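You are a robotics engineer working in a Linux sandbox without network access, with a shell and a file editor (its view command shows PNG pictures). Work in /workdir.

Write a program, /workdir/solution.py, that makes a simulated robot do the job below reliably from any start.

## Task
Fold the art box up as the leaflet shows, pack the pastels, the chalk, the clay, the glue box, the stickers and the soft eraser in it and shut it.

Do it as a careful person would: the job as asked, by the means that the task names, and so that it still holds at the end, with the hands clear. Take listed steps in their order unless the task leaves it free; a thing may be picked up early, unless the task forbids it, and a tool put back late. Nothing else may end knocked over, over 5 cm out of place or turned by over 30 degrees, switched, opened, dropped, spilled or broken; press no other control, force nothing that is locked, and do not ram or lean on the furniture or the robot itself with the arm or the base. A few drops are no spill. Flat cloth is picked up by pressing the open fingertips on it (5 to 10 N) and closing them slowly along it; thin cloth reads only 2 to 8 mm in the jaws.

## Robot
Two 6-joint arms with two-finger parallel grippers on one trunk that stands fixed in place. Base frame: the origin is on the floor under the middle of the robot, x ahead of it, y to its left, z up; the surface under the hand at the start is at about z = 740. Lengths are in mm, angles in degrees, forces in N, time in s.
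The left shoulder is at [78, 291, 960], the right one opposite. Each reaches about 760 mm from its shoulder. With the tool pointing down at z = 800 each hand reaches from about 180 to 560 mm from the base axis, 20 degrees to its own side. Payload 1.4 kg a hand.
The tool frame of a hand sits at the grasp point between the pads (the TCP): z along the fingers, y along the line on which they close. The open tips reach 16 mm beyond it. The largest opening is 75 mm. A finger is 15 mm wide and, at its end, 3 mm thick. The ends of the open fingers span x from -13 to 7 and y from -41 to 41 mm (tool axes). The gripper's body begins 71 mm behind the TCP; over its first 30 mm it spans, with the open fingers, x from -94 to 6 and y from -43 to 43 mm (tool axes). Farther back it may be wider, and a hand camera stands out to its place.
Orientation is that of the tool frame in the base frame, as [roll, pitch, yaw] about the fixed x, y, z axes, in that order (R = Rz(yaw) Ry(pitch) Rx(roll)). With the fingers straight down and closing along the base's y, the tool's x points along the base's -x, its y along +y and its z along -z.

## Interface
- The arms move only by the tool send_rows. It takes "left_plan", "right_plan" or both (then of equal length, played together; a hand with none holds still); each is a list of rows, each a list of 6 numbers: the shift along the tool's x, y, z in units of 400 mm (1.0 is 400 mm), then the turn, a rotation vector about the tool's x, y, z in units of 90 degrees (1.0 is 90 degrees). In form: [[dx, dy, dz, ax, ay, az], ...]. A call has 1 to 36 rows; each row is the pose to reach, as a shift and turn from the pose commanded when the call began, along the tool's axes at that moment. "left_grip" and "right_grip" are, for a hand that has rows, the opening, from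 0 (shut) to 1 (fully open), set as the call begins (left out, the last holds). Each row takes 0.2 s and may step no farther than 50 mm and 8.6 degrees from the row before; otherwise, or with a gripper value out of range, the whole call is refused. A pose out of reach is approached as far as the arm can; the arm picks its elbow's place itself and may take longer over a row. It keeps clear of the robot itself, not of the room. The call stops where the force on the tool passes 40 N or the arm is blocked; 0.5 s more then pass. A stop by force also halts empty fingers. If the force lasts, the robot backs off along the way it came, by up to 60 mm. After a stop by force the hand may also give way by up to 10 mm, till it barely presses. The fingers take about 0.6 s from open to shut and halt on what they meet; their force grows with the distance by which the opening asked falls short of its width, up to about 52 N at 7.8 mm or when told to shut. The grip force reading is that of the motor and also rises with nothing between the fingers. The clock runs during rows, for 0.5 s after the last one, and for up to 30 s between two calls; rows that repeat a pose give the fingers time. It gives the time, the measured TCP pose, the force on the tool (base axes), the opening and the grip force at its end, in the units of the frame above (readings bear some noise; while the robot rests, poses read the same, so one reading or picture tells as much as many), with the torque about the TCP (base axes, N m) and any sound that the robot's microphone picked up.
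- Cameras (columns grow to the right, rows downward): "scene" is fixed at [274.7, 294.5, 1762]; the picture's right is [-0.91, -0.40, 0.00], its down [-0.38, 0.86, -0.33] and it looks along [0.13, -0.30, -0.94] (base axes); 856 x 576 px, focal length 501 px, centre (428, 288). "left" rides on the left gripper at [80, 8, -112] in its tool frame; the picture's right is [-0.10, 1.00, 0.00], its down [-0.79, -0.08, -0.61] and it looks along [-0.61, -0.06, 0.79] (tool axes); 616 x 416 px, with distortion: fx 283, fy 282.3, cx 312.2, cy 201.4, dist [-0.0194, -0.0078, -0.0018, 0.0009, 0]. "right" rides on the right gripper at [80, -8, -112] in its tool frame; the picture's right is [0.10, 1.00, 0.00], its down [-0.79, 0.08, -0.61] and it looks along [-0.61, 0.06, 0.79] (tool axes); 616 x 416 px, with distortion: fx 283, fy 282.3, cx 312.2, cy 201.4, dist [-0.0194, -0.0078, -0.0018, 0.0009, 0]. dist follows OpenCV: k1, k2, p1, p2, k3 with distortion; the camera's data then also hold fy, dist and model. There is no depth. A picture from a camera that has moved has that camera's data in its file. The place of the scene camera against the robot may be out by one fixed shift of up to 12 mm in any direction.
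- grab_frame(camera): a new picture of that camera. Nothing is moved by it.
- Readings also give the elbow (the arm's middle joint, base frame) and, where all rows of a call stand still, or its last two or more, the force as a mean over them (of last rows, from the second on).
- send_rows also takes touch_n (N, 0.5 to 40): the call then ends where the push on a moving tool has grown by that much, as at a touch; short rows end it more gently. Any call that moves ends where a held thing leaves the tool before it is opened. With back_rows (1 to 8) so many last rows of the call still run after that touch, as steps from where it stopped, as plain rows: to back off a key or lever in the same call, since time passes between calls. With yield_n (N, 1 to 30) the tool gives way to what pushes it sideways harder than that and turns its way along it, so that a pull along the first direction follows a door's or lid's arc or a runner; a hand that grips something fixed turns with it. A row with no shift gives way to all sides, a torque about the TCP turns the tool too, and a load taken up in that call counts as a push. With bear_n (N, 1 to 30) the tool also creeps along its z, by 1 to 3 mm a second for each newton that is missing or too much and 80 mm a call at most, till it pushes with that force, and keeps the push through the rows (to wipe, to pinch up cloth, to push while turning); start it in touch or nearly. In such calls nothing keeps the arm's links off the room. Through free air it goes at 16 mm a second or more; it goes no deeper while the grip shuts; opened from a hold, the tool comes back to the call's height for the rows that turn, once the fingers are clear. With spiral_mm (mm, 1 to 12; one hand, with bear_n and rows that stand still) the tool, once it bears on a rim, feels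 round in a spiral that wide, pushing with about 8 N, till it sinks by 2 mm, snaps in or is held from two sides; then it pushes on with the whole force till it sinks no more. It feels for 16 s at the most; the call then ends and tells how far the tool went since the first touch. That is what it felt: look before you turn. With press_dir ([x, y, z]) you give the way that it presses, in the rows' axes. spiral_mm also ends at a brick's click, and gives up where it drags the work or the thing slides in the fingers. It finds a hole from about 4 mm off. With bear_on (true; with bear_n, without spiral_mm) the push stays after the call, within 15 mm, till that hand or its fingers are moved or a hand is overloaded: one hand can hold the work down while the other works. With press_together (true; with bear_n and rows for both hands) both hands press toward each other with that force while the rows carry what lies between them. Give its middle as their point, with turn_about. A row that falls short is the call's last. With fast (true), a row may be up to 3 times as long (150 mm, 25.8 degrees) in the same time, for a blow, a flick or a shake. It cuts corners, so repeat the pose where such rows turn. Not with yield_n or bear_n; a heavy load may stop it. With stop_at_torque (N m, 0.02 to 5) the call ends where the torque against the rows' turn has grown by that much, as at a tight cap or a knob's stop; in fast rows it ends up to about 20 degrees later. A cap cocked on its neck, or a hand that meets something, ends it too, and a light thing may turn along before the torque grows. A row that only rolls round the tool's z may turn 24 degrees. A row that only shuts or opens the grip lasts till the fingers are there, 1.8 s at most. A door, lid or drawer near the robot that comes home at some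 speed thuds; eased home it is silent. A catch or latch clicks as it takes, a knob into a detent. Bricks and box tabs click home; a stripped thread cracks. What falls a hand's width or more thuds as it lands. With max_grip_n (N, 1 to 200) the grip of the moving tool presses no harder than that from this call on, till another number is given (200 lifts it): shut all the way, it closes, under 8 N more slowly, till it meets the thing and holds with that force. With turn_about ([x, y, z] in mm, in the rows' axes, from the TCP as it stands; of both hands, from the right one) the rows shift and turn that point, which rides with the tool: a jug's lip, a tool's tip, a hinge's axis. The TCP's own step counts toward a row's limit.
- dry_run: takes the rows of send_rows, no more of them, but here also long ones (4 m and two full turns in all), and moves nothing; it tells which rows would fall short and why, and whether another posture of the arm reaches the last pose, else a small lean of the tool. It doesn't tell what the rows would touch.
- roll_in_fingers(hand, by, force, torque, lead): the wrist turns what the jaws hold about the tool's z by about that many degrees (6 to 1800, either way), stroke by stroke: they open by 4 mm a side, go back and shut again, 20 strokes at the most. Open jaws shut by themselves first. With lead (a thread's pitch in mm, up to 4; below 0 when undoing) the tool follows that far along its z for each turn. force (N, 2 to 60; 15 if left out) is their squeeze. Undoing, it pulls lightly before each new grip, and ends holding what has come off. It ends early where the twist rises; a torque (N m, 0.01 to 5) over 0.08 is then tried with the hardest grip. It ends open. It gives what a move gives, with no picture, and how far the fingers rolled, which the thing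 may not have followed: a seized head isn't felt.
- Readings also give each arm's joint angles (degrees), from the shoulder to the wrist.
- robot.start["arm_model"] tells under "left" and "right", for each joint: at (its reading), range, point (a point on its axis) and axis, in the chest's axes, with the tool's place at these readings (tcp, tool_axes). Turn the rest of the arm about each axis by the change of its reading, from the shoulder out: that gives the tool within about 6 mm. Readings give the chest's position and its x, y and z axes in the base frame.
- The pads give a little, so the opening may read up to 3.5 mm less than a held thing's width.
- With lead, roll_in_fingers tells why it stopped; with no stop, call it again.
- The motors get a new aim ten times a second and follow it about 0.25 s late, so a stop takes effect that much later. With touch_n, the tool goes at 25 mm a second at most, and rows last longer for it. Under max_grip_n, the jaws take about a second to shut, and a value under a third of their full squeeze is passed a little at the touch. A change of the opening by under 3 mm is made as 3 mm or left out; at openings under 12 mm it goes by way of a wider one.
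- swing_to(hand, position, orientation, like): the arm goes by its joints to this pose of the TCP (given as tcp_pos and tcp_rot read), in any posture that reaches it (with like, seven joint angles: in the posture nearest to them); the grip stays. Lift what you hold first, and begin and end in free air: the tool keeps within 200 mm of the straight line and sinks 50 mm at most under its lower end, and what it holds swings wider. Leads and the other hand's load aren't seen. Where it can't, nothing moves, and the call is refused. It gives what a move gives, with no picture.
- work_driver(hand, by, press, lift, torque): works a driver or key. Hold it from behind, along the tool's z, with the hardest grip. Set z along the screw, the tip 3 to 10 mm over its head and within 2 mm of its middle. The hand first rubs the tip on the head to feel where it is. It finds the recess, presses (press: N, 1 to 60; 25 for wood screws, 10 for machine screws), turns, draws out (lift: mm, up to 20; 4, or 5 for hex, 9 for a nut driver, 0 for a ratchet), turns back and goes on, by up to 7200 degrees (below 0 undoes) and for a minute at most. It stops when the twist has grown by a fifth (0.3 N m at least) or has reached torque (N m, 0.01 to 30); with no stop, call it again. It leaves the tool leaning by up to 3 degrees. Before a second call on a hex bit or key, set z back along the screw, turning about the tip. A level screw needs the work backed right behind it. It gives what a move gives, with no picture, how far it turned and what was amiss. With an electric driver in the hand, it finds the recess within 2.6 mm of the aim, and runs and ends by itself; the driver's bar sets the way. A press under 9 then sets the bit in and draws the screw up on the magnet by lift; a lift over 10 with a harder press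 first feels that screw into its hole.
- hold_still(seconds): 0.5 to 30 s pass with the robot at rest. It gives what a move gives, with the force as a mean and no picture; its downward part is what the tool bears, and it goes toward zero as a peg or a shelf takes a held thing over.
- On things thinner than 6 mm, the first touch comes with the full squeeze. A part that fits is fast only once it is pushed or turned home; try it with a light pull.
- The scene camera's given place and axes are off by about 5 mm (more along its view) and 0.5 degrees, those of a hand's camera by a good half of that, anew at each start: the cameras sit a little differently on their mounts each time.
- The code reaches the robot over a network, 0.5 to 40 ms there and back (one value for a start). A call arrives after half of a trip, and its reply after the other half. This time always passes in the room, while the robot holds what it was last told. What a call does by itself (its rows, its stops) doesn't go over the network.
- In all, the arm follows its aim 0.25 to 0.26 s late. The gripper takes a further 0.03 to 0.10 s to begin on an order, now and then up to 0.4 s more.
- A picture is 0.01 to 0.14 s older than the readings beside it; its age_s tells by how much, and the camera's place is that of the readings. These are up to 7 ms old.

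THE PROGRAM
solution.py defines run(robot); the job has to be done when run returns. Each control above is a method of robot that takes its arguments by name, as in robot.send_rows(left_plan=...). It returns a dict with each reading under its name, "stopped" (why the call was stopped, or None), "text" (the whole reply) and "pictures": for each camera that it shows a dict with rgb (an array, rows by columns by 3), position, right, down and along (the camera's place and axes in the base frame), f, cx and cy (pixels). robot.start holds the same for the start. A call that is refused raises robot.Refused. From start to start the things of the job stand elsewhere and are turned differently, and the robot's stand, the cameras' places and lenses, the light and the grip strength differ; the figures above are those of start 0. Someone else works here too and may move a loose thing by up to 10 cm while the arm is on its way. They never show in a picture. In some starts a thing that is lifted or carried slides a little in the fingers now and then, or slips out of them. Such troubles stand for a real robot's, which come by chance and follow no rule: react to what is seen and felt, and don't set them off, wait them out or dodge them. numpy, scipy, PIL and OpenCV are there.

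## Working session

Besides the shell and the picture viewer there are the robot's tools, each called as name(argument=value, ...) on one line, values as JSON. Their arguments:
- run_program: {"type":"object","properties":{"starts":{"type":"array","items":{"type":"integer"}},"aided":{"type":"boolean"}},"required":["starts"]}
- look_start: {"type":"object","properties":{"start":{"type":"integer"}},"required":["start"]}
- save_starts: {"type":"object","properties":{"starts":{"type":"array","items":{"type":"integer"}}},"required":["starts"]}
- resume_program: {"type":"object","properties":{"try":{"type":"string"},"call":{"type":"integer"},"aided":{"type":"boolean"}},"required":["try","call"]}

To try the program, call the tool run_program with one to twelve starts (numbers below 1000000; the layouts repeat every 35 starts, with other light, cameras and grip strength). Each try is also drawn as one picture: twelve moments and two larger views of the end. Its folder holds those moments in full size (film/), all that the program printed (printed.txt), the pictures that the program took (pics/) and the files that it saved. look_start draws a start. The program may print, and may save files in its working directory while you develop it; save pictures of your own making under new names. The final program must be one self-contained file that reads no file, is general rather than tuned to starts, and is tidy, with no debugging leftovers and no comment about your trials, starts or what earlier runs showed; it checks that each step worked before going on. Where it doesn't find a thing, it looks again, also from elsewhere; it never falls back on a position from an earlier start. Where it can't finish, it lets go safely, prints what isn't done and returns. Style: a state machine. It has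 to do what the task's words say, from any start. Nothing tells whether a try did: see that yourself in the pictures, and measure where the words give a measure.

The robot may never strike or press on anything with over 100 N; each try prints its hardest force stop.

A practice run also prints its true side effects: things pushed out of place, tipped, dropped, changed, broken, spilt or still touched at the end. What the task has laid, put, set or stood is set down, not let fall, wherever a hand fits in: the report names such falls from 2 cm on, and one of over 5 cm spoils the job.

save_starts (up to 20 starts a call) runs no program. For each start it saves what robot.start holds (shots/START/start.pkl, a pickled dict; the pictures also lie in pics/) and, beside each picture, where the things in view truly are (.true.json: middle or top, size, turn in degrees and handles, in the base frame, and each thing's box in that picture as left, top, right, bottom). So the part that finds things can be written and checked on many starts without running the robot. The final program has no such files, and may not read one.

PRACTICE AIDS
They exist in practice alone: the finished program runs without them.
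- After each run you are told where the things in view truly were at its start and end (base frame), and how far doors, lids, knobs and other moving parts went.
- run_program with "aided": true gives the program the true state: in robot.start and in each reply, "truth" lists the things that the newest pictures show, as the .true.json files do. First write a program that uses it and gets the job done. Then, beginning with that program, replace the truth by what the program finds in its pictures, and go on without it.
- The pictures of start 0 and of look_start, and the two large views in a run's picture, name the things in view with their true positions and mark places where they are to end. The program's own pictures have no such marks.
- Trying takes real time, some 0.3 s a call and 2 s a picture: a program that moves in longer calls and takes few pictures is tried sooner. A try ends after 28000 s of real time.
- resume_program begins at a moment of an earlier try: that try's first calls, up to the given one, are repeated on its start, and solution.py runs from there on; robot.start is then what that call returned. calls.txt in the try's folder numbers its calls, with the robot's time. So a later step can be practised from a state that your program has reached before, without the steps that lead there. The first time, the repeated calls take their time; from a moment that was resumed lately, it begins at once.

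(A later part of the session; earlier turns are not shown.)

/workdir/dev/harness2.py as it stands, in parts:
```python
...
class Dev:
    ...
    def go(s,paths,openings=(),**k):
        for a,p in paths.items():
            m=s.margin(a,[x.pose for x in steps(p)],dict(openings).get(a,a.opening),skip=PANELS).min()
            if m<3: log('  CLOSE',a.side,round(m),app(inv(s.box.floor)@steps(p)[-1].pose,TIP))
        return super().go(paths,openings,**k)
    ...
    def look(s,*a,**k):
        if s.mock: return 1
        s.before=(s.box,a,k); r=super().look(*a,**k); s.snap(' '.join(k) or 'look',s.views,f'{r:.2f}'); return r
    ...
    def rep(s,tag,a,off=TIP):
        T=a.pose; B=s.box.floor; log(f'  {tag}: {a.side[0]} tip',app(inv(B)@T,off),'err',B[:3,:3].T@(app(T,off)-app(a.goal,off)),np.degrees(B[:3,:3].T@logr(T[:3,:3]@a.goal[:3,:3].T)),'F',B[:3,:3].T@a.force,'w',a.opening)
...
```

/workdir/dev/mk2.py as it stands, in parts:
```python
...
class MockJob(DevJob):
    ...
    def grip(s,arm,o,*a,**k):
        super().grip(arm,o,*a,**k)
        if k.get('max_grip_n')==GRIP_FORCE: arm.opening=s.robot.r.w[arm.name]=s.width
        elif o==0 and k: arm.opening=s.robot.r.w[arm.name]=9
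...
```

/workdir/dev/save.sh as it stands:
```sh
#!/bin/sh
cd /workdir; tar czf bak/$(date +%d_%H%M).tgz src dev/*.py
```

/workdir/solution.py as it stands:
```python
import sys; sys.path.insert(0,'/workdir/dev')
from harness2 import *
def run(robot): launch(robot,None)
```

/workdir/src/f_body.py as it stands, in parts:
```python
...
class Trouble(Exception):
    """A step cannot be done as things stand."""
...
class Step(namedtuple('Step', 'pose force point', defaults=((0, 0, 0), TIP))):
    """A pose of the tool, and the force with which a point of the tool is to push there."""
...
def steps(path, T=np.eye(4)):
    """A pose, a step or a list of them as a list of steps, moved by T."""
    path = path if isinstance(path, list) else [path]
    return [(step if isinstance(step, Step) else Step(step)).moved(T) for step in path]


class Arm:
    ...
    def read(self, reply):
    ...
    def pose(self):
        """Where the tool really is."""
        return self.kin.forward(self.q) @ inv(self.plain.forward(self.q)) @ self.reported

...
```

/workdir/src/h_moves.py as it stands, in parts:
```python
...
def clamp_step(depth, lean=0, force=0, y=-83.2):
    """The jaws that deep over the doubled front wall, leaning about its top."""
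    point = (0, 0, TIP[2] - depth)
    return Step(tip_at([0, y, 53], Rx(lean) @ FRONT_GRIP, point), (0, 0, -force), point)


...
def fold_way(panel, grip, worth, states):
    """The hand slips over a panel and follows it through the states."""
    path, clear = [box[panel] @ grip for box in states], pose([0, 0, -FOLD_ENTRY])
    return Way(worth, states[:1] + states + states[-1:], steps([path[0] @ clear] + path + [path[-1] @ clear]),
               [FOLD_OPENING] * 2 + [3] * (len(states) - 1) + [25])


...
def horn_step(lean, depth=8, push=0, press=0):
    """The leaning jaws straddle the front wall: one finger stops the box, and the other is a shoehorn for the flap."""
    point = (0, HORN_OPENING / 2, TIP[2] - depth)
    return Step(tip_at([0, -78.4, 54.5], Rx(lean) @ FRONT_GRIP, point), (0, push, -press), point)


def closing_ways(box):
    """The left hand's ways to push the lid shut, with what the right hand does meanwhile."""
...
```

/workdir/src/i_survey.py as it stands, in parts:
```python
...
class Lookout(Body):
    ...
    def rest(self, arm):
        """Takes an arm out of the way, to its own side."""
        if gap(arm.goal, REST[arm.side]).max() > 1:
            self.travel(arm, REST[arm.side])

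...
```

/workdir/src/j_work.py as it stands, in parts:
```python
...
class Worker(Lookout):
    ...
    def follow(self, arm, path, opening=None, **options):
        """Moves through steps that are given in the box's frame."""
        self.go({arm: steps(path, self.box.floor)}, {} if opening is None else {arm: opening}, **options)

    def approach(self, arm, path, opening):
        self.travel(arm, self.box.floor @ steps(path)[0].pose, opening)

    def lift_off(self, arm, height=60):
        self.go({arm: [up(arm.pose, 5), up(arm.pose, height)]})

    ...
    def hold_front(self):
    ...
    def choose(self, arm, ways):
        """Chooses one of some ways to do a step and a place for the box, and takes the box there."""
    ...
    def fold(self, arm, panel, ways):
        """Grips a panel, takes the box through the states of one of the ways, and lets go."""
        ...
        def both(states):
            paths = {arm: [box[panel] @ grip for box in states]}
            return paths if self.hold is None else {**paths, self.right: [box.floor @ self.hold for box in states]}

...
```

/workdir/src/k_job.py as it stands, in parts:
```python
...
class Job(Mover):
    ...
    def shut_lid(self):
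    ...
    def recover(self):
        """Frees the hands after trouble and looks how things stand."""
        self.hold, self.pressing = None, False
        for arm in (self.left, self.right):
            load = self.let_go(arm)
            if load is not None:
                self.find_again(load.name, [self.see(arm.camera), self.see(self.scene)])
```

```bash
cd /workdir; cat src/k_job.py; cat dev/harness2.py dev/mk2.py dev/all.py dev/lib.py
```

```text
# ---------------------------------------------------------------- the job

Plan = namedtuple('Plan', 'carrier press grip place along')

# what each thing is to lie on, and where that is in the box (x, y, yaw)
PACKING = {'pastels': (-35, 30, 0), 'chalk': 'pastels', 'clay': (-35, -35, 0), 'glue box': (49, 0, 90),
           'stickers': 'glue box', 'soft eraser': 'clay'}


class Job(Mover):
    """The job as a state machine: each state is a method that gives the name of the next."""
    first = "survey"

    def work_places(self, along):
        """The places for making the tray, with the front wall hooked there: (worth, place, things in the way, along)."""
        table, choices = self.table, tray_ways(along)
        places = np.array([on_table(*p) for p in itertools.product(range(370, 491, 15), range(-236, 101, 16), range(-50, 1, 5))])
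        slack = self.left.solve(places @ FLOOR_PRESS[0].pose)[1] + 2
        for ways in choices:
            places, slack = places[slack > 2], slack[slack > 2]
            slack = np.minimum(slack, np.max([self.right.solve(places[:, None] @ poses_of(way.path))[1].min(1) for way in ways], 0))
        hand = self.right.kin.hand(HOOK_OPENING)
        swept = np.vstack([np.c_[app(T, hand[:, :3]), hand[:, 3]] for ways in choices[:4] for T in poses_of(ways[0].path)])
        low, rim = swept[swept[:, 2] - swept[:, 3] < 30], rim_of(placed(self.box))[::3]
        for place, worth in zip(places[slack > 2], np.minimum(slack[slack > 2], 7)):
            dragged = np.vstack([app(blend(self.box.floor, place, part), rim) for part in (0.25, 0.5, 0.75, 1)])
            room = min(table.room(dragged[-len(rim):], -10).min(),
                       table.depth(app(place, [(-10, -87, 0), (-10, 87, 0), (along - 20, -215, 0)])).min())
            overhang = max(-table.depth(app(place, [(-101, -87, 0), (-101, 87, 0)])).min(), 0)
            rooms = {name: min(self.blocks[name].room(dragged, 0).min(), self.blocks[name].room(app(place, low[:, :3]), low[:, 3]).min() + 8)
                     for name in THINGS}
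            crowded = [name for name in rooms if rooms[name] < 14]
            if room > 12:
                room = min([room, 30] + [rooms[name] for name in rooms if name not in crowded])
                worth += room / 6 - overhang / 10 - along / 30 - gap(place, self.box.floor) @ [0.005, 0.02] - 6 * len(crowded)
                yield worth, place, crowded, along

    def plan_work(self):
        """Chooses which hand takes the blank up and where the tray is to be made, and clears that place."""
        hooks = [(self.best_way(self.other(arm), far_press_ways(arm.kin.sign)), arm) for arm in (self.left, self.right)]
        hooks = sorted([(*found, arm) for found, arm in hooks if found], key=lambda hook: -hook[0])
        places = sorted((option for along in FRONT_HOOKS for option in self.work_places(along)), key=lambda option: -option[0])
        for (worth, place, crowded, along), (_, _, way, arm) in itertools.product(places[:120], hooks):
            grip = pinch(24, 80 * arm.kin.sign - app(way.path[-1].pose, TIP)[1], 28 * arm.kin.sign, arm.kin.sign)
            cleared = copy.copy(self)
            cleared.blocks = {name: block for name, block in self.blocks.items() if name not in crowded}
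            if (cleared.margin(arm, carry_path(grip, self.box.floor, place), 20, skip=[*PANELS, 'partner']).min() > 3
                    and all(cleared.best_way(self.right, ways, [(0, place)]) for ways in tray_ways(along)[::-1])):
                self.plan = Plan(arm, way.path, grip, place, along)
                self.log('work', round(worth, 1), place[:2, 3], round(yaw_of(place)), crowded, along, arm.side, [round(h[0]) for h in hooks])
                for name in crowded:
                    swept = [blend(self.box.floor, place, part) for part in np.linspace(0, 1, 5)] + [place @ pose([0, -70, 0])]
                    self.park(name, [self.box.but(floor) for floor in swept])
                for arm in (self.left, self.right):
                    self.rest(arm)
                return 'hook_side'
        raise Trouble(f'there is no room to fold the box {len(hooks)} {len(places)}')

    def hook_side(self):
        arm, holder = self.plan.carrier, self.other(self.plan.carrier)
        self.look()
        self.hold_down(holder, self.plan.press, 0)
        self.hook(arm, side_hook_path(-app(self.plan.grip, TIP)[1], arm.kin.sign))
        self.go({arm: arm.pose @ pose([0, 18 * arm.kin.sign, 0])}, {arm: 0}, stride=5, wait=4, max_grip_n=200)
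        self.rep('side', arm)
        if arm.opening < 1:
            raise Trouble('the near side is not in the jaws')
        grip = inv(self.box.floor) @ arm.pose
        self.follow(arm, [turned_up(grip, turn) for turn in (7, 14, 21, 27)], wait=1)
        self.follow(arm, [turned_up(grip, turn) for turn in (21, 14, 9)])
        self.lift_off(holder, 30)
        self.box = self.box.but(self.box.floor @ about_far(30), far=22, near=25)
        self.rest(holder)
        self.box = self.box.but(self.box.floor @ about_far(-30))
        return 'carry_blank'

    def carry_blank(self):
        arm, path = self.plan.carrier, carry_path(self.plan.grip, self.box.floor, self.plan.place @ pose([-9, 0, 0]))
        self.go({arm: path[0]})
        self.go({arm: path[1:6]}, turn=5, wait=1)
        self.go({arm: path[6:9]}, wait=1)
        self.go({arm: path[9:-1]}, wait=1)
        self.grip(arm, 30, 4)
        self.box = self.box.but(self.plan.place, near=60, far=18)
        self.go({arm: path[-1]})
        self.approach(self.left, FLOOR_PRESS, 60)
        self.inspect(self.right, 2.5 * ON_TABLE, near=(30, 90), far=(0, 40))
        return 'raise_sides'

    def raise_sides(self):
        self.hold_floor()
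        side = next((side for side in ('far', 'near') if self.box.angles[side] < 80), None)
        if side is None:
            return 'front_ears'
        way, back = side_push_paths(self.box, side)
        self.approach(self.right, way, 40)
        self.follow(self.right, way[1], wait=1)
        self.follow(self.right, way[2:], stride=8, wait=2)
        self.follow(self.right, back, stride=8)
        self.box = self.box.but(**{side: 89, side + '_front_ear': -38, side + '_back_ear': -38})
        self.inspect(self.right, **{side: (20, 110), side + '_front_ear': (-60, 10)})
        return 'raise_sides'

    def front_ears(self):
        self.hold_floor()
        ear = next((ear for ear in ('far_front_ear', 'near_front_ear') if self.box.angles[ear] < 72), None)
        if ear is None:
            return 'raise_front'
        self.fold(self.right, ear, ear_ways(self.box, ear))
        self.inspect(self.right, **{ear: (-40, 120)})
        return 'front_ears'

    def raise_front(self):
        self.hold_floor()
        path = front_hook_path(self.plan.along)
        self.hook(self.right, path)
        self.follow(self.right, [pose(shift) @ path[-1].pose for shift in ([0, -25, 0], [0, -50, 40])], stride=10)
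        self.box = self.box.but(front=44)
        self.inspect(self.right, front=(0, 80))
        return 'roll_front' if self.box.angles['front'] > 25 else 'raise_front'

    def roll_front(self):
        self.hold_floor()
        right, paths = self.right, roll_paths(self.box)
        self.approach(right, paths[0][0], 60)
        self.follow(right, paths[0][0][1])
        self.follow(right, paths[0][0][2:], stride=10)
        for path, opening in paths[1:]:
            self.follow(right, path, opening, stride=8)
        return 'lock_front'

    def lock_front(self):
        """Squeezes the inner wall upright, so that its tabs find their slots, and presses them home."""
        right, self.heard = self.right, ''
        self.follow(right, [clamp_step(29, -13, 3, -78), clamp_step(29, -5, 3, -81)], 0, turn=2, wait=2, max_grip_n=200)
        self.follow(right, clamp_step(29), 0, turn=3, wait=4, max_grip_n=6)
        self.follow(right, clamp_step(36, 0, 14), stride=6, wait=1)
        self.rep('slid', right)
        y = app(inv(self.box.floor) @ right.pose, TIP)[1] + 1
        self.follow(right, [clamp_step(30, y=y - 1), clamp_step(-12, y=y)], 16, wait=1, max_grip_n=200)
        self.follow(right, clamp_step(-10, y=y), 0, wait=3)
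        self.follow(right, [clamp_step(-2, 0, force, y) for force in (4, 25)], stride=8, wait=2)
        self.rep('pressed', right)
        self.follow(right, [clamp_step(-2, y=y), clamp_step(-50, y=y)])
        self.box = self.box.but(front=90, top=85, inner=95, near=90, far=90, near_front_ear=90, far_front_ear=90)
        if 'click' not in self.heard:
            raise Trouble('the tabs have not clicked home')
        return 'back_ears'

    def back_ears(self):
        self.hold_front()
        ear = next((ear for ear in ('near_back_ear', 'far_back_ear') if self.box.angles[ear] < 75), None)
        if ear is None:
            return 'raise_lid'
        self.sweep(self.left, self.choose(self.left, sweep_ways(self.box, ear)))
        self.box = self.box.but(**{ear: 92})
        self.inspect(self.left, **{ear: (-40, 120)})
        return 'back_ears'

    def raise_lid(self):
        self.hold_front()
        box = placed(self.box).but(back=0)
        courses = [(-abs(flap) / 10, course(box.but(tilted(box.floor, 14), back=-3), dict(back=92, flap=flap), dict(back=30, flap=0), box.floor))
                   for flap in (0, -10, 10)]
        self.fold(self.left, 'flap', [fold_way('flap', grip, *c) for grip in FLAP_GRIPS for c in courses])
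        self.inspect(self.left, back=(0, 60))
        return 'fold_wings' if self.box.angles['back'] > 15 else 'raise_lid'

    def fold_wings(self):
        self.hold_front()
        wing = next((wing for wing in ('near_wing', 'far_wing') if self.box.angles[wing] < 81), None)
        if wing is None:
            return 'fold_flap'
        box, way = placed(self.box), 1 if wing == 'far_wing' else -1
        grips = [pinch(36, 48 * way, slant * way, camera) for slant in (45, 60, 80) for camera in (1, -1)]
        courses = [(end / 10 - 6 * (end < 157) - abs(last - 40) / 10,
                    course(box, {'back': last, 'flap': -12 * (end > 150), wing: end}, {'back': 30, 'flap': 0, wing: let_go_at(end)}))
                   for last in (25, 47, 70) for end in ((157, 110, 90) if box.angles[wing] < 40 else (157, 152))]
        self.fold(self.left, wing, [fold_way(wing, grip, *c) for grip in grips for c in courses])
        self.inspect(self.left, back=(5, 60), **{wing: (0, 110)})
        return 'fold_wings'

    def fold_flap(self):
        self.hold_front()
        courses = [((end - 150) / 3 + last / 10, course(placed(self.box), dict(back=last, flap=end), dict(back=30, flap=let_go_at(end))))
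                   for end in (150, 140, 130, 120) for last in (10, 20, 35)]
        self.fold(self.left, 'flap', [fold_way('flap', grip, *c) for grip in FLAP_GRIPS for c in courses])
        self.inspect(self.left, back=(5, 60), flap=(0, 110))
        return 'pack' if self.box.angles['flap'] > 55 else 'fold_flap'

    def slots(self, name):
        """The places (worth, pose) in the box for a thing."""
        slot, height = PACKING[name], self.blocks[name].size[2] / 2
        if slot in self.blocks:
            base = self.blocks[slot].pose @ pose([0, 0, self.blocks[slot].size[2] / 2])
        else:
            base = self.box.floor @ pose([*slot[:2], CARD / 2], Rz(slot[2]))
        return [(0, base @ pose([0, 0, height], Rz(yaw))) for yaw in range(0, 360, 90 if name == 'stickers' else 180)]

    def packed(self, name):
        corners = app(inv(self.box.floor), self.blocks[name].corners())
        return (np.abs(corners) < [96, 80, 49]).all()

    def pack(self):
        self.release_front()
        self.look()
        names = [name for name in PACKING if not self.packed(name)]
        if not names:
            return 'shut_lid'
        for name in names:
            if PACKING[name] not in names and self.move_thing(name, self.slots(name)):
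                return 'pack'
        self.park(names[0], [self.box])
        return 'pack'

    def shut_lid(self):
        left, right = self.left, self.right
        self.rest(left)
        self.hold_front()
        way = self.choose(left, closing_ways(self.box))
        raised, lowered, tucked = np.cumsum([2 + len(LID_RAISING), len(LID_LOWERING), len(LID_TUCKING)])

        def see(k, tag):
            self.box = way.states[k].but(self.box.floor)
            self.look(back=(60, 92), lid=(max(self.box.angles['lid'] - 40, 0), 95))
            self.rep(tag, left)
            self.rep(tag, right)

        def push(stages, horns, **options):
            self.go({left: steps(stages, self.box.floor), right: steps(horns, self.box.floor)}, **options)

        far, steep = HORN_LEANS
        self.approach(left, way.path, 0)
        self.follow(left, way.path[1], wait=1)
        self.follow(left, way.path[2:raised], stride=12, wait=20)
        self.grip(right, HORN_OPENING)
        self.hold = None
        self.follow(right, [clamp_step(12), horn_step(far, 6), horn_step(far, 8, 1.5, 5)], stride=8, wait=1)
        push(way.path[raised:lowered], horn_step(far, 8, 1.5, 5), stride=8, wait=1)
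        see(lowered - 1, 'lowered')
        self.follow(right, [horn_step(far), horn_step(steep)], turn=4, wait=1)
        self.look(lid=(45, 80), flap=(70, 125))
        self.rep('steep', right)
        self.follow(left, way.path[lowered:tucked], stride=5, wait=2)
        see(tucked - 1, 'tucked')
        T = inv(self.box.floor) @ left.pose
        push(Step(up(T, -10), (0, 0, -7)), horn_step(far), turn=4, wait=1)
        self.look(lid=(60, 92), flap=(70, 125))
        self.follow(right, way.partner[-1], stride=8)
        home = up(T, 55 - app(T, TIP)[2])
        self.follow(left, Step(home, (0, 0, -9)), stride=6, wait=25)
        see(-1, 'pressed')
        self.follow(left, [home, up(home, 15)], stride=3)
        self.lift_off(left)
        see(-1, 'away')
        return None

    def recover(self):
        """Frees the hands after trouble and looks how things stand."""
        self.hold, self.pressing = None, False
        for arm in (self.left, self.right):
            load = self.let_go(arm)
            if load is not None:
                self.find_again(load.name, [self.see(arm.camera), self.see(self.scene)])
"""development only: truth-based look, checkpoints, snapshots"""
from lib import *
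import re,glob,os,json,traceback
CAL25={'left':[0.24,0.26,0.29,-0.64,1.06,-2.56],'right':[0.29,-0.18,0.8,-1.46,0.75,2.89]}
LOG=[None]
def log(*a):
    if LOG[0] is None: LOG[0]=open('log.txt','w')
    print(*a,file=LOG[0],flush=True)
NAME={'art box':'floor','art box left side':'near','art box right side':'far','art box left front ear':'near_front_ear','art box right front ear':'far_front_ear',
'art box left back ear':'near_back_ear','art box right back ear':'far_back_ear','art box front wall':'front','art box wall top':'top','art box inner wall':'inner','art box back wall':'back',
'art box lid':'lid','art box lid flap':'flap','art box left lid wing':'near_wing','art box right lid wing':'far_wing'}
SHORT={n:''.join(w[0] for w in n.split('_')) if '_' in n else n for n in PANELS}
class Count:
    def __init__(s,r,n): s.r=r; s.n=n; s.last=n; s.start=r.start; s.Refused=r.Refused
    def __getattr__(s,k):
        f=getattr(s.r,k)
        def g(**a):
            o=f(**a); s.n+=1
            if k!='grab_frame': s.last=s.n
            return o
        return g
def floor_from(T,prev):
    b=T.get('art box')
    if not b: return prev
    B=on_table(*b['centre'][:2],b['yaw']); P=[((0,0),b['centre'][:2])]
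    if b['tilt']>2: return None
    for n,t in T.items():
        k=NAME.get(n)
        if k in('near','far','front','back'): P.append((PANELS[k].hinge,t['pivot'][:2]))
        if k=='lid' and 'art box back wall' in T: P.append(((0,86.6+53.1*cos(T['art box back wall']['now'])),t['pivot'][:2]))
        if k=='flap' and 'art box back wall' in T and 'art box lid' in T:
            a=T['art box back wall']['now']; P.append(((0,86.6+53.1*cos(a)+163.1*cos(a+T['art box lid']['now'])),t['pivot'][:2]))
    if len(P)<3: return B
    a=np.array([complex(*p[0]) for p in P]); c=np.array([complex(*p[1]) for p in P]); z=np.sum((c-c.mean())*np.conj(a-a.mean())); z/=abs(z); o=c.mean()-z*a.mean()
    return on_table(o.real,o.imag,np.degrees(np.angle(z)))
def mirror_truth(T,m):
    if m==1 or not T: return T or []
    out=[]
    for t in T:
        t=dict(t); t['name']=t['name'].replace('left','@').replace('right','left').replace('@','right')
        for k in ('centre','pivot'):
            if k in t: t[k]=[t[k][0],-t[k][1],t[k][2]]
        if 'yaw' in t: t['yaw']=wrap(180-t['yaw'])
        out.append(t)
    return out
class Dev:
    log=staticmethod(log); mock=False
    def note(s,r):
        super().note(r); s.t=r['time_s']
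        extra=[l for l in r.get('text','').split('\n') if l and not re.match(r'(left|right)_[a-z_ ]+: |chest|time_s|head pan|(left|right) joints allow',l)]
        if extra: log('   >>',extra)
        return r
    def go(s,paths,openings=(),**k):
        for a,p in paths.items():
            m=s.margin(a,[x.pose for x in steps(p)],dict(openings).get(a,a.opening),skip=PANELS).min()
            if m<3: log('  CLOSE',a.side,round(m),app(inv(s.box.floor)@steps(p)[-1].pose,TIP))
        return super().go(paths,openings,**k)
    def play(s,commands,*a,**k):
        super().play(commands,*a,**k)
        for arm in commands:
            g=gap(arm.command,arm.reported)
            if not s.mock and g[0]>15 and not s.touching(arm): log('  OFF',arm.side,g,'call',s.robot.n,arm.q,arm.plain.inverse(arm.command)[0])
    def touching(s,arm): return gap(arm.goal,arm.pose)[0]<12
    def route(s,a,*k):
        r=super().route(a,*k)
        if r[1]<0: log('  route',a.side,round(r[1]))
        return r
    def snap(s,tag,views=None,note=''):
        if s.mock: return
        views=views or [s.see(c) for c in (s.scene,s.left.camera,s.right.camera)]
        seen={t['name']:t for v in views for t in v.raw['truth']}; ims=[]
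        for v in views:
            im=np.ascontiguousarray(v.raw['pic']['rgb'][:,:,::-1]); px=visible_edges(s.box,v).pixels if note else np.zeros((0,2))
            if not v.camera.arm:
                p=app(s.box.floor,[0,50,30]); u=v.project(p); k=v.focal[0]/np.linalg.norm(p-v.pose[:3,3])*1.0
                im=cv2.warpAffine(im,np.array([[1/k,0,308-u[0]/k],[0,1/k,208-u[1]/k]]),(616,416),flags=cv2.INTER_CUBIC); px=(px-u)/k+[308,208]
            for p in px: cv2.circle(im,tuple((p*16).astype(int)),14,(0,0,255),-1,cv2.LINE_AA,4)
            ims.append(im)
        im=np.hstack(ims); cv2.putText(im,f'{s.n} {tag}',(5,25),0,.8,(0,0,255),2); cv2.imwrite(f'snap_{s.n:02d}.png',im)
        ang={NAME[n]:t['now'] for n,t in seen.items() if 'now' in t and n in NAME}; b=seen.get('art box'); Bt=floor_from(seen,None)
        if note: pickle.dump(dict(raw=[v.raw for v in views],before=s.before,box=s.box,cal={c.name:(c.mount,c.wood,c.arm and c.arm.kin.errors) for c in (s.scene,s.left.camera,s.right.camera)}),open(f'snap_{s.n:02d}.pkl','wb'))
        e='' if Bt is None else untwist(inv(s.shift@Bt)@s.box.floor)[[0,1,5]]
        log('SNAP',s.n,tag,note,s.box.floor[:2,3].round(),round(yaw_of(s.box.floor)),'err',e,'tilt',b and b['tilt'],' '.join(f"{SHORT[n]}={v:.0f}"+(f"/{ang[n]:.0f}" if n in ang and abs(ang[n]-v)>2.5 else '' if n in ang else '?') for n,v in s.box.angles.items() if n in tag.split() or abs(ang.get(n,v)-v)>2.5)); s.n+=1
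    def look(s,*a,**k):
        if s.mock: return 1
        s.before=(s.box,a,k); r=super().look(*a,**k); s.snap(' '.join(k) or 'look',s.views,f'{r:.2f}'); return r
    def inspect(s,arm,*a,**k):
        if s.mock: return s.travel(arm,s.vantage(arm,k,[]),75)
        return super().inspect(arm,*a,**k)
    def hover(s,arm,T,o):
        if s.mock: s.see=lambda c:None
        return super().hover(arm,T,o)
    def find_again(s,name,views,*a):
        if s.mock: return
        super().find_again(name,views,*a); t={t['name']:t for v in views for t in v.raw['truth']}.get(name); b=s.blocks[name]
        pickle.dump(dict(raw=[v.raw for v in views],poses=[v.pose for v in views],wood=[v.camera.wood for v in views],name=name,a=a),open(f'thing_{s.robot.n:03d}.pkl','wb'))
        if t: log('  found',name,b.pose[:3,3],'err',b.pose[:3,3]-app(s.shift,t['centre']),round(wrap(yaw_of(b.pose)-t['yaw'],90 if name=='stickers' else 180)),b.size,'tilt',t.get('tilt'))
    def rep(s,tag,a,off=TIP):
        T=a.pose; B=s.box.floor; log(f'  {tag}: {a.side[0]} tip',app(inv(B)@T,off),'err',B[:3,:3].T@(app(T,off)-app(a.goal,off)),np.degrees(B[:3,:3].T@logr(T[:3,:3]@a.goal[:3,:3].T)),'F',B[:3,:3].T@a.force,'w',a.opening)
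    def see(s,cam):
        balls=[a.kin.balls(a.q,a.opening) for a in (s.left,s.right)]; balls=[np.concatenate(p) for p in zip(*balls)]
        g=s.robot.grab_frame(camera=cam.name); p=g['pictures'][cam.name]; p=p if s.mirror==1 else reflected(p); v=View(cam,p,balls)
        v.raw=dict(cam=cam.arm.side if cam.arm else 'scene',pic=p,balls=balls,q=v.q,truth=mirror_truth(g.get('truth'),s.mirror),mirror=s.mirror,arms={a.side:(a.q,a.reported,a.command,a.opening) for a in (s.left,s.right)}); return v
    def record(s,views): pickle.dump([v.raw for v in views],open('views.pkl','wb'))
    def survey(s):
        r=super().survey()
        if r!='survey':
            import shots; n=int(os.getcwd().split('start')[-1]); T={t['name']:t for t in mirror_truth(list(shots.truth(n%35).values()),s.mirror)}; b=T['art box']; s.shift=s.box.floor@inv(floor_from(T,None))
            log('blank',s.box.floor[:2,3],round(yaw_of(s.box.floor),1),'err',s.box.floor[:2,3]-b['centre'][:2],round(wrap(yaw_of(s.box.floor)-b['yaw']),1),'offsets',s.left.kin.errors,s.right.kin.errors)
            log('things',[(k[:4],(*(s.blocks[k].pose[:2,3]-T[k]['centre'][:2]).round().astype(int).tolist(),round(wrap(yaw_of(s.blocks[k].pose)-T[k]['yaw'],90 if k=='stickers' else 180)),s.blocks[k].size[2]) if k in s.blocks and k in T else k in s.blocks) for k in THINGS])
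            log('table',s.table.pose[:2,3],round(yaw_of(s.table.pose),1),s.table.walls)
        return r
class DevJob(Dev,Job): pass
def launch(robot,stop=None,cls=DevJob):
    t=robot.start.get('time_s',0); ck=None; mock=type(robot).__name__=='Mock'
    if t>0:
        best=min(glob.glob('/workdir/runs/*/k2_*.pkl'),key=lambda f:(round(abs(float(f.split('_')[-1][:-4])-t),1),-os.path.getmtime(f)))
        ck=pickle.load(open(best,'rb')); log('resume',best,t)
    if ck is None:
        j=cls(Count(robot,0)); j.T={}; state=j.first
    else:
        j=cls.__new__(cls); j.__dict__.update(ck['d']); j.robot=Count(robot,ck['n']); state=ck['state']
    j.n=0; j.mock=mock; robot_job[0]=j
    try:
        same=troubles=0
        while state and state!=stop:
            t0=time.process_time(); was=state
            try: state=getattr(j,state)()
            except Trouble as e:
                log('TROUBLE',state,e); troubles+=1
                if troubles>2 or state!='pack' or mock: raise
                j.recover()
            same=(same+1)*(was==state)
            if same>(12 if state=='pack' else 5): raise Trouble('loop')
            if not mock: pickle.dump(dict(d={k:v for k,v in j.__dict__.items() if k not in('robot','views','see')},n=j.robot.last,state=state),open(f'k2_{state}_{j.t:.2f}.pkl','wb'))
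            log(f'== {state} at call {j.robot.last}, {j.t:.0f} s, cpu {time.process_time()-t0:.1f}')
    except Exception:
        log(''.join(traceback.format_exc().splitlines(True)[3:]))
        if mock: raise
robot_job=[None]
"""mk2.py stop [from] [run]: offline reach check from a checkpoint, then write the dev stub"""
import sys,os,glob,pickle,traceback
from harness2 import *
import shots
class Mock:
    Refused=Exception
    def __init__(s): s.start={}; s.t=0; s.w={}
    def swing_to(s,**k): return dict(stopped=None,text='',time_s=s.t)
    def hold_still(s,seconds): s.t+=seconds; return dict(stopped=None,text="",time_s=s.t)
    def send_rows(s,**k):
        r=dict(stopped=None,text='heard: click')
        for n in ('left','right'):
            if n+'_grip' in k: s.w[n]=max(k[n+'_grip']*75,2 if k.get('max_grip_n')!=GRIP_FORCE else 0)
        s.t+=.2*len(k.get('left_plan') or k['right_plan'])+.5; r['time_s']=s.t; return r
class MockJob(DevJob):
    def note(s,r):
        if 'left_tcp_pos' in r: return super().note(r)
        for a in (s.left,s.right): a.q=a.kin.inverse(a.goal)[0]; a.reported=a.plain.forward(a.q); a.opening=s.robot.r.w.get(a.name,a.opening)
        s.t=r['time_s']; s.heard+='click'; return r
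    def plan_move(s,*a):
        r=super().plan_move(*a); s.width=r and r[1].width; return r
    def grip(s,arm,o,*a,**k):
        super().grip(arm,o,*a,**k)
        if k.get('max_grip_n')==GRIP_FORCE: arm.opening=s.robot.r.w[arm.name]=s.width
        elif o==0 and k: arm.opening=s.robot.r.w[arm.name]=9
def brief(f='log.txt'): return ''.join(l for l in open(f) if not l.startswith('  ') or any(k in l for k in ('CLOSE','route')))
if __name__=='__main__':
    stop=sys.argv[1] if len(sys.argv)>1 and sys.argv[1]!='-' else None
    open('/workdir/solution.py','w').write(f"import sys; sys.path.insert(0,'/workdir/dev')\nfrom harness2 import *\ndef run(robot): launch(robot,{stop!r})\n")
    if len(sys.argv)>2:
        m=Mock(); os.makedirs('/tmp/mock',exist_ok=True); os.chdir('/tmp/mock')
        f=max(glob.glob(f'/workdir/runs/{sys.argv[3] if len(sys.argv)>3 else "*"}/k2_{sys.argv[2]}_*.pkl'),key=os.path.getmtime); ck=pickle.load(open(f,'rb')); os.utime(f)
        print('resume',f.split('/')[3],'call',ck['n']); m.start['time_s']=m.t=ck['d']['t']
        try: launch(m,stop,MockJob); print(brief(),'mock ok')
        except Exception: print(open('log.txt').read()[-1500:])
"""all.py stop [starts]: mock runs from the fake surveys"""
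from mk2 import *
import harness2,multiprocessing,io
def one(n):
    harness2.LOG[0]=io.StringIO(); j=MockJob.__new__(MockJob); j.__dict__.update(pickle.load(open(f'/tmp/fake/{n}.pkl','rb'))); j.robot=Count(Mock(),0); state='plan_work'; t=time.process_time()
    try:
        k=0
        while state and state!=sys.argv[1] and k<45: k+=1; log(f'[{state}]'); state=getattr(j,state)()
    except Trouble as e: log('FAIL',e)
    except Exception: log(traceback.format_exc()[-700:])
    L=[l.strip() for l in harness2.LOG[0].getvalue().split('\n') if l and (not l.startswith('  ') or 'CLOSE' in l and int(l.split()[2])<0 or 'route' in l and int(l.split()[2])<-8)]
    return f'{n} ({time.process_time()-t:.0f}s) '+' '.join(l for l,m in zip(L,L[1:]+['[']) if not(l[0]=='[' and m[0]=='['))
with multiprocessing.Pool(2) as p:
    for r in p.imap(one,[int(a) for a in sys.argv[2:]] or range(35)): print(r,flush=True)
"""development: all source parts in one namespace"""
import glob as _g, pickle, time
for _f in sorted(_g.glob('/workdir/src/*.py')): exec(compile(open(_f).read(),_f,'exec'))
np.set_printoptions(precision=1,suppress=True,linewidth=200)
```

```bash
cd /workdir; cat runs/056_start1/log.txt; cat runs/056_start1/printed.txt | tail -20; cat dev/l.sh dev/show.py dev/usex.sh; cat dev/x.py | head -50; cat dev/fake.py; ls /tmp/fake | wc -l; nproc; free -g
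```

```text
resume /workdir/runs/053_start1/k2_shut_lid_809.30.pkl 809.5
  CLOSE right 1 [  0.  -83.2  18. ]
  front: r tip [  0.4 -82.4  19.3] err [0.4 0.8 1.3] [-0.  -0.1  0.1] F [0.2 0.  0.6] w 8.7
plan 8
SNAP 0 back lid 0.78 [420. -58.] -5 err [-0.2  0.9 -0.1] tilt 0 top=85/80 inner=94/99 back=91 lid=62
  lowered: l tip [ -0.7  -6.5 101.7] err [-1.5  5.4 -4.9] [1.2 0.4 0.3] F [0.1 1.6 1.4] w 0.0
  lowered: r tip [ -0.9 -81.9  40.3] err [-1.5 -1.5 -1. ] [-1.3  0.   0.1] F [-2.  -1.9  4.9] w 20.9
SNAP 1 lid flap 0.87 [421. -58.] -5 err [0.1 1.4 0.1] tilt 0 top=85/80 inner=94/99 lid=62 flap=98
  steep: r tip [ -2.3 -85.7  40.7] err [-1.8  0.3 -2.5] [ 0.4  0.3 -0.1] F [-0.   0.1 -0.4] w 20.6
  OFF left [32.3  4.8] call 480 [34.2 49.9 77.9 31.4 66.5 50.8] [35.  52.4 78.6 32.9 67.7 50.5]
SNAP 2 back lid 0.85 [421. -57.] -5 err [-0.2  3.1 -0. ] tilt 0 top=85/80 inner=94/99 back=93/90 lid=80/84 flap=89/106
  tucked: l tip [ -2.2 -16.7  66. ] err [ -2.4  12.1 -14.6] [3.1 0.8 0.8] F [0.8 2.3 7.2] w 0.0
  tucked: r tip [ -1.6 -87.1  40.6] err [-1.3 -0.4 -2.7] [ 0.1  0.2 -0.1] F [-0.2 -0.8 -1. ] w 20.6
SNAP 3 lid flap 0.87 [420. -57.] -5 err [-0.4  2.9  0.1] tilt 0 top=85/80 inner=94/99 back=91/88 lid=88/91 flap=72/122
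   >> ['stopped in row 4 (right hand): the held thing left the tool; the commanded pose is now the measured one']
TROUBLE shut_lid an arm was stopped in row 4 (right hand): the held thing left the tool; the commanded pose is now the measured one
               ~~~~~~~~~~~~~~~~^^
  File "/workdir/src/k_job.py", line 251, in shut_lid
    self.follow(right, way.partner[-1], stride=8)
    ~~~~~~~~~~~^^^^^^^^^^^^^^^^^^^^^^^^^^^^^^^^^^
  File "/workdir/src/j_work.py", line 12, in follow
    self.go({arm: steps(path, self.box.floor)}, {} if opening is None else {arm: opening}, **options)
    ~~~~~~~^^^^^^^^^^^^^^^^^^^^^^^^^^^^^^^^^^^^^^^^^^^^^^^^^^^^^^^^^^^^^^^^^^^^^^^^^^^^^^^^^^^^^^^^^^
  File "/workdir/dev/harness2.py", line 57, in go
    return super().go(paths,openings,**k)
           ~~~~~~~~~~^^^^^^^^^^^^^^^^^^^^
  File "/workdir/src/f_body.py", line 204, in go
    self.play(commands, dict(openings), **options)
    ~~~~~~~~~^^^^^^^^^^^^^^^^^^^^^^^^^^^^^^^^^^^^^
  File "/workdir/dev/harness2.py", line 59, in play
    super().play(commands,*a,**k)
    ~~~~~~~~~~~~^^^^^^^^^^^^^^^^^
  File "/workdir/src/f_body.py", line 230, in play
    raise Trouble(f"an arm was {reply['stopped']}") if reply['stopped'] else FellShort('a move fell short')
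lib.Trouble: an arm was stopped in row 4 (right hand): the held thing left the tool; the commanded pose is now the measured one

d=$(ls -d /workdir/runs/${1:-}* | sort | tail -1); echo $d; cut -c1-${2:-230} $d/log.txt
import sys,glob,cv2,numpy as np,os
d=sorted(glob.glob('/workdir/runs/*'),key=lambda p:int(os.path.basename(p).split('_')[0]))[-1]
a=sys.argv[1:]
if a and not a[0].isdigit(): d=sorted(glob.glob('/workdir/runs/'+a[0][1:]+'*'))[0]; a=a[1:]
f=sorted(glob.glob(d+'/snap_*.png'))
if a: f=[f[int(i)] for i in a]
ims=[cv2.imread(x) for x in f]
if ims:
    w=max(i.shape[1] for i in ims); per=max(1,1900//w); ims=[np.pad(i,((0,0),(0,w-i.shape[1]),(0,0))) for i in ims]
    while len(ims)%per: ims.append(ims[0]*0)
    m=np.vstack([np.hstack(ims[i:i+per]) for i in range(0,len(ims),per)]); s=min(1,1500/m.shape[1],1600/m.shape[0])
    cv2.imwrite('/tmp/a.png',cv2.resize(m,None,fx=s,fy=s,interpolation=cv2.INTER_AREA))
if not a: print(open(d+'/log.txt').read())
printf "import sys; sys.path.insert(0,'/workdir/dev')\nfrom x import run\n" > /workdir/solution.py
cd /workdir/dev && python3 -c "import x"
from harness2 import *
class X(DevJob):
    k=0
    def truth(s,tag,*names):
        T={t['name']:t for c in ('scene','left') for t in mirror_truth(s.robot.grab_frame(camera=c)['truth'],s.mirror)}
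        log('   true',tag,' '.join(f"{SHORT[NAME[n]]}={t['now']:.1f}" for n,t in T.items() if 'now' in t and n in NAME and NAME[n] in names), T.get('art box',{}).get('centre'),T.get('art box',{}).get('yaw'),T.get('art box',{}).get('tilt'))
    def fold(self, arm, panel, ways):
        way = self.choose(arm, ways)
        grip = inv(way.states[1][panel]) @ way.path[1].pose
        states = [box.but(self.box.floor @ box.floor) for box in way.states[1:-1]]
        def both(states): return {arm: [box[panel] @ grip for box in states], self.right: [box.floor @ self.hold for box in states]}
        entry = self.box[panel] @ grip
        self.travel(arm, entry @ pose([0, 0, -FOLD_ENTRY]), FOLD_OPENING)
        self.go({arm: entry}, wait=1)
        self.go(both(states[:1]), {arm: 0}, wait=3, max_grip_n=200)
        t=lambda tag: self.truth(tag,panel,'back','flap','lid')
        end=states[12].angles[panel]
        self.go(both(states[1:13]), wait=1); t(f'max {end}')
        if end>140:
            self.k+=1
            if self.k!=2: self.robot.hold_still(seconds=5); t('dwelt')
        self.go(both(states[13:]), wait=1); t('back')
        self.box = states[-1]
        self.grip(arm, 12, 2); t('12')
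        self.grip(arm, 25, 1)
        self.go({arm: arm.goal @ pose([0, 0, -FOLD_ENTRY])}); t('out')
def run(robot): launch(robot,None,X)
"""a survey checkpoint for every layout from its start pictures and the truth -> /tmp/fake/S.pkl"""
from mk2 import *
os.makedirs('/tmp/fake',exist_ok=True)
FE=Table.front_edge
for n in map(int,sys.argv[1:]):
    m=Mock(); m.start=shots.start(n); T=shots.truth(n); j=MockJob.__new__(MockJob); j.mock=True; Body.__init__(j,m)
    if cos(T['art box']['yaw'])<0: j.reset(-1)
    T={t['name']:t for t in mirror_truth(list(T.values()),j.mirror)}; box=Box(floor_from(T,None))
    balls=[np.concatenate(p) for p in zip(*[a.kin.balls(a.q,a.opening) for a in (j.left,j.right)])]
    V=[View(c,m.start['pictures'][c.name] if j.mirror==1 else reflected(m.start['pictures'][c.name]),balls) for c in (j.scene,j.left.camera,j.right.camera)]
    for v in V:
        if v.camera.arm: v.pose=v.pose@swivel(box,v,8)[0]
        refine(box,[v],{},(20,14,9,6,4,2),np.repeat([8,3] if v.camera.arm else [8,.5],3),outline=True)
        f,c=support(box,[v]); v.good=not v.camera.arm or f>max(25,.6*c)
    for k in THINGS:
        if k in T: j.blocks[k]=Block(pose([*T[k]['centre'][:2],740+THINGS[k].size[2]/2],Rz(T[k]['yaw'])),THINGS[k].size)
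    if n not in (4,7):
        def fe(votes,blank):
            near=(np.linalg.norm(GRID-blank.floor[:2,3],axis=-1)<520)&(votes!=0)
            sc={e:votes[near][GRID[near][:,0]>e].sum()-votes[near][GRID[near][:,0]<=e].sum() for e in (205,255,305,355)}
            return pose([max(sc,key=sc.get),0,740])
        Table.front_edge=staticmethod(fe)
    else: Table.front_edge=staticmethod(FE)
    j.box=box; j.table=Table([v for v in V if v.good],box,list(j.blocks.values())); j.blocks['table']=j.table
    for a in (j.left,j.right): a.command=a.goal=pose([330,-300*a.kin.sign,960],FRONT_GRIP); a.q=a.kin.inverse(a.goal)[0]; a.reported=a.plain.forward(a.q); a.adrift=False
    print(n,[k for k in THINGS if k not in T],box.floor[:2,3].round(),round(yaw_of(box.floor)),j.table.pose[:2,3].round(),round(yaw_of(j.table.pose)),[(w[:2].round(1).tolist(),round(e)) for w,e in j.table.walls])
    pickle.dump({k:v for k,v in j.__dict__.items() if k!='robot'},open(f'/tmp/fake/{n}.pkl','wb'))
36
2
               total        used        free      shared  buff/cache   available
Mem:               3           0           2           0           1           3
Swap:              0           0           0
```

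```bash
cd /workdir; sh dev/save.sh; python3 - <<'E'
import re
p='src/k_job.py'; s=open(p).read()
a=s.index("    def shut_lid(self):"); b=s.index("    def recover(self):")
s=s[:a]+'''    def lower_lid(self):
        """Pushes the lid over till its wings are in the box and its flap lies on the right hand's inner finger."""
        left, right, raised = self.left, self.right, 2 + len(LID_RAISING)
        self.rest(left)
        self.hold_front()
        self.closing = path = self.choose(left, closing_ways(self.box)).path
        self.approach(left, path, 0)
        self.follow(left, path[1], wait=1)
        self.follow(left, path[2:raised], stride=12, wait=20)
        self.grip(right, HORN_OPENING)
        self.hold, horn = None, horn_step(HORN_LEANS[0], 8, 1.5, 5)
        self.follow(right, [clamp_step(12), horn_step(HORN_LEANS[0], 6), horn], stride=8, wait=1)
        self.follow_both(path[raised:raised + len(LID_LOWERING)], horn, stride=8, wait=1)
        self.box = self.box.but(back=90, lid=62)
        self.look(back=(60, 92), lid=(20, 95))
        if self.box.angles['lid'] < 54:
            raise Trouble('the lid does not come down')
        return 'tuck_flap'

    def tuck_flap(self):
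        """Stands the shoehorn up, so that the flap slides down it into the box as the lid is pushed on."""
        self.follow(self.right, [horn_step(lean) for lean in HORN_LEANS], turn=4, wait=1)
        self.follow(self.left, self.closing[-1 - len(LID_TUCKING):-1], stride=5, wait=2)
        self.box = self.box.but(lid=82, flap=100)
        self.look(lid=(45, 95))
        self.rep('tucked', self.left)
        if self.box.angles['lid'] < 74:
            raise Trouble('the flap does not go in')
        return 'press_lid'

    def press_lid(self):
        """Draws the shoehorn out and presses the lid home."""
        left, (far, steep) = self.left, HORN_LEANS
        T, out = inv(self.box.floor) @ left.pose, horn_step(far).pose
        home = up(T, 55 - app(T, TIP)[2])
        self.follow_both(Step(up(T, -8), (0, 0, -7)), [horn_step((far + steep) / 2), out, out @ pose([0, 0, -35])],
                         {self.right: HORN_OPENING + 5}, stride=8, turn=6)
        self.rep('out', left)
        self.follow(left, Step(home, (0, 0, -9)), stride=6, wait=25)
        self.rep('pressed', left)
        self.box = self.box.but(lid=90, flap=90)
        self.look(lid=(45, 95))
        self.follow(left, [home, up(home, 15)], stride=3)
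        self.lift_off(left)
        for arm in (self.right, self.left):
            self.rest(arm)
        self.look(lid=(45, 95))
        return None

'''+s[b:]
s=s.replace("            return 'shut_lid'","            return 'lower_lid'")
s=s.replace("""        self.fold(self.left, wing, [fold_way(wing, grip, *c) for grip in grips for c in courses])""","""        self.fold(self.left, wing, [fold_way(wing, grip, *c) for grip in grips for c in courses], dwell=30)""")
open(p,'w').write(s)
p='src/j_work.py'; s=open(p).read()
s=s.replace('''    def approach(self, arm, path, opening):''','''    def follow_both(self, left_path, right_path, openings=(), **options):
        self.go({self.left: steps(left_path, self.box.floor), self.right: steps(right_path, self.box.floor)}, openings, **options)

    def approach(self, arm, path, opening):''')
s=s.replace('''    def fold(self, arm, panel, ways):
        """Grips a panel, takes the box through the states of one of the ways, and lets go."""''','''    def fold(self, arm, panel, ways, dwell=0):
        """Grips a panel, takes the box through the states of one of the ways, and lets go.

        A crease that is folded right over is held there for dwell rows, so that it springs back less.
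        """''')
s=s.replace("self.go(both(states[1:13]), wait=1)","self.go(both(states[1:13]), wait=1 + dwell * (states[12].angles[panel] > 140))")
open(p,'w').write(s)
p='dev/harness2.py'; s=open(p).read()
s=s.replace("state=ck['state']\n","state={'shut_lid':'lower_lid'}.get(ck['state'],ck['state'])\n")
open(p,'w').write(s)
E
cd dev; python3 mk2.py - shut_lid 053_start1
```

```text
resume 053_start1 call 462
resume /workdir/runs/053_start1/k2_shut_lid_809.30.pkl 809.3
plan 8
== tuck_flap at call 472, 835 s, cpu 0.2
== press_lid at call 474, 840 s, cpu 0.0
== None at call 480, 861 s, cpu 0.0
 mock ok
```

resume_program(try="053_start1", call=462, aided=true)

```text
start 1: the program ran to its end; ended at 866 s after 30 calls; force stops 0; side effects: none; picture: runs/057_start1/film.png
truly, at the start (base frame, mm): art box middle [451.0, -93.0, 741.0], turned -18.0 degrees; pastels middle [402.0, 380.0, 748.0], turned -176.0 degrees; art box inside top [452.0, -92.0, 743.0], turned -18.0 degrees; chalk middle [520.0, 353.0, 750.0], turned -43.0 degrees; clay middle [404.0, 477.0, 749.0], turned 125.0 degrees; glue box middle [311.0, -371.0, 750.0], turned -176.0 degrees; stickers middle [406.0, -365.0, 750.0], turned 68.0 degrees; soft eraser middle [561.0, -368.0, 748.0], turned -144.0 degrees; art box left front ear middle [294.0, -160.0, 741.0], turned to -0.0 degrees (shut 90.0, open 0.0); art box left side middle [329.0, -53.0, 741.0], turned to 0.0 degrees (shut 90.0, open 0.0); art box front wall middle [416.0, -201.0, 741.0], turned to -0.0 degrees (shut 90.0, open 0.0); art box wall top middle [406.0, -229.0, 741.0], turned to -0.0 degrees (shut 90.0, open 0.0); art box inner wall middle [397.0, -257.0, 741.0], turned to -0.0 degrees (shut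 90.0, open 0.0); art box left back ear middle [365.0, 54.0, 741.0], turned to 0.0 degrees (shut 90.0, open 0.0); art box back wall middle [486.0, 14.0, 741.0], turned to -0.0 degrees (shut 90.0, open 0.0); art box right front ear middle [537.0, -240.0, 741.0], turned to -0.0 degrees (shut 90.0, open 0.0)
truly, at the end (base frame, mm): art box middle [420.0, -66.0, 741.0], turned -5.0 degrees; art box wall top middle [412.0, -149.0, 795.0], turned to 79.6 degrees (shut 90.0, open 0.0); art box front wall middle [412.0, -152.0, 768.0], turned to 89.6 degrees (shut 90.0, open 0.0); art box lid flap middle [413.0, -141.0, 775.0], turned to 88.0 degrees (shut 90.0, open 0.0); art box inner wall middle [413.0, -145.0, 770.0], turned to 99.5 degrees (shut 90.0, open 0.0); art box lid middle [421.0, -59.0, 796.0], turned to 91.7 degrees (shut 90.0, open 0.0); art box left lid wing middle [323.0, -53.0, 775.0], turned to 88.0 degrees (shut 90.0, open 0.0); art box left side middle [319.0, -56.0, 768.0], turned to 89.7 degrees (shut 90.0, open 0.0); art box left back ear middle [356.0, 24.0, 768.0], turned to 89.5 degrees (shut 90.0, open 0.0); art box back wall middle [429.0, 22.0, 768.0], turned to 87.5 degrees (shut 90.0, open 0.0); art box right side middle [521.0, -76.0, 768.0], turned to 89.7 degrees (shut 90.0, open 0.0)
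truly, parts that move: art box left front ear turns from 90 (shut) to 0 (open) degrees: -0 at the start, -0 to 89.6 on the way, 89.6 at the end; art box left side turns from 90 (shut) to 0 (open) degrees: 0 at the start, 0 to 89.7 on the way, 89.7 at the end; art box front wall turns from 90 (shut) to 0 (open) degrees: -0 at the start, -0 to 89.9 on the way, 89.6 at the end; art box wall top turns from 90 (shut) to 0 (open) degrees: -0 at the start, -0 to 80.1 on the way, 79.6 at the end; art box inner wall turns from 90 (shut) to 0 (open) degrees: -0 at the start, -0 to 100.3 on the way, 99.5 at the end; art box left back ear turns from 90 (shut) to 0 (open) degrees: 0 at the start, 0 to 90.1 on the way, 89.5 at the end; art box back wall turns from 90 (shut) to 0 (open) degrees: -0 at the start, -0 to 90.5 on the way, 87.5 at the end; art box right front ear turns from 90 (shut) to 0 (open) degrees: -0 at the start, -0 to -0 on the way, -0 at the end
```

```bash
cd /workdir; sh dev/l.sh 057; python3 dev/show.py r057 0 1 2 3
```

```text
/workdir/runs/057_start1
resume /workdir/runs/053_start1/k2_shut_lid_809.30.pkl 809.5
  CLOSE right 1 [  0.  -83.2  18. ]
  front: r tip [  0.  -82.8  19.1] err [0.  0.4 1.1] [-0.1 -0.1  0. ] F [-1.  -0.6  0.1] w 8.4
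plan 8
SNAP 0 back lid 0.79 [421. -58.] -5 err [ 0.2  0.7 -0.1] tilt 0 top=85/80 inner=94/100 back=91 lid=63
== tuck_flap at call 472, 838 s, cpu 0.5
  OFF left [32.   4.6] call 477 [34.3 50.1 77.4 32.1 66.6 50.7] [35.1 52.5 78.3 33.1 67.8 50.5]
SNAP 1 lid 0.85 [420. -57.] -5 err [-0.8  3.2 -0. ] tilt 0 top=85/80 inner=94/100 lid=81/84 flap=100/106
  tucked: l tip [ -2.5 -17.2  66. ] err [ -3.3  12.1 -14.6] [3.2 1.  0.7] F [-0.8  3.3  6.9] w 0.0
== press_lid at call 477, 844 s, cpu 0.3
  out: l tip [ -2.6 -11.3  51.3] err [-0.1  5.9 -6.7] [1.5 0.3 0.6] F [ 1.3 -0.5  4.3] w 0.0
  pressed: l tip [ -2.7 -11.4  50.4] err [-0.2  5.8 -4.6] [1.6 0.4 0.5] F [0.1 0.2 9.4] w 0.0
SNAP 2 lid 0.86 [419. -60.] -5 err [-0.9  1.5  0. ] tilt 0 top=86/80 inner=94/100 lid=93 flap=90/94
SNAP 3 lid 0.92 [420. -61.] -5 err [-0.2  1.1 -0. ] tilt 0 top=86/80 inner=94/100 lid=90
== None at call 489, 866 s, cpu 0.7
```

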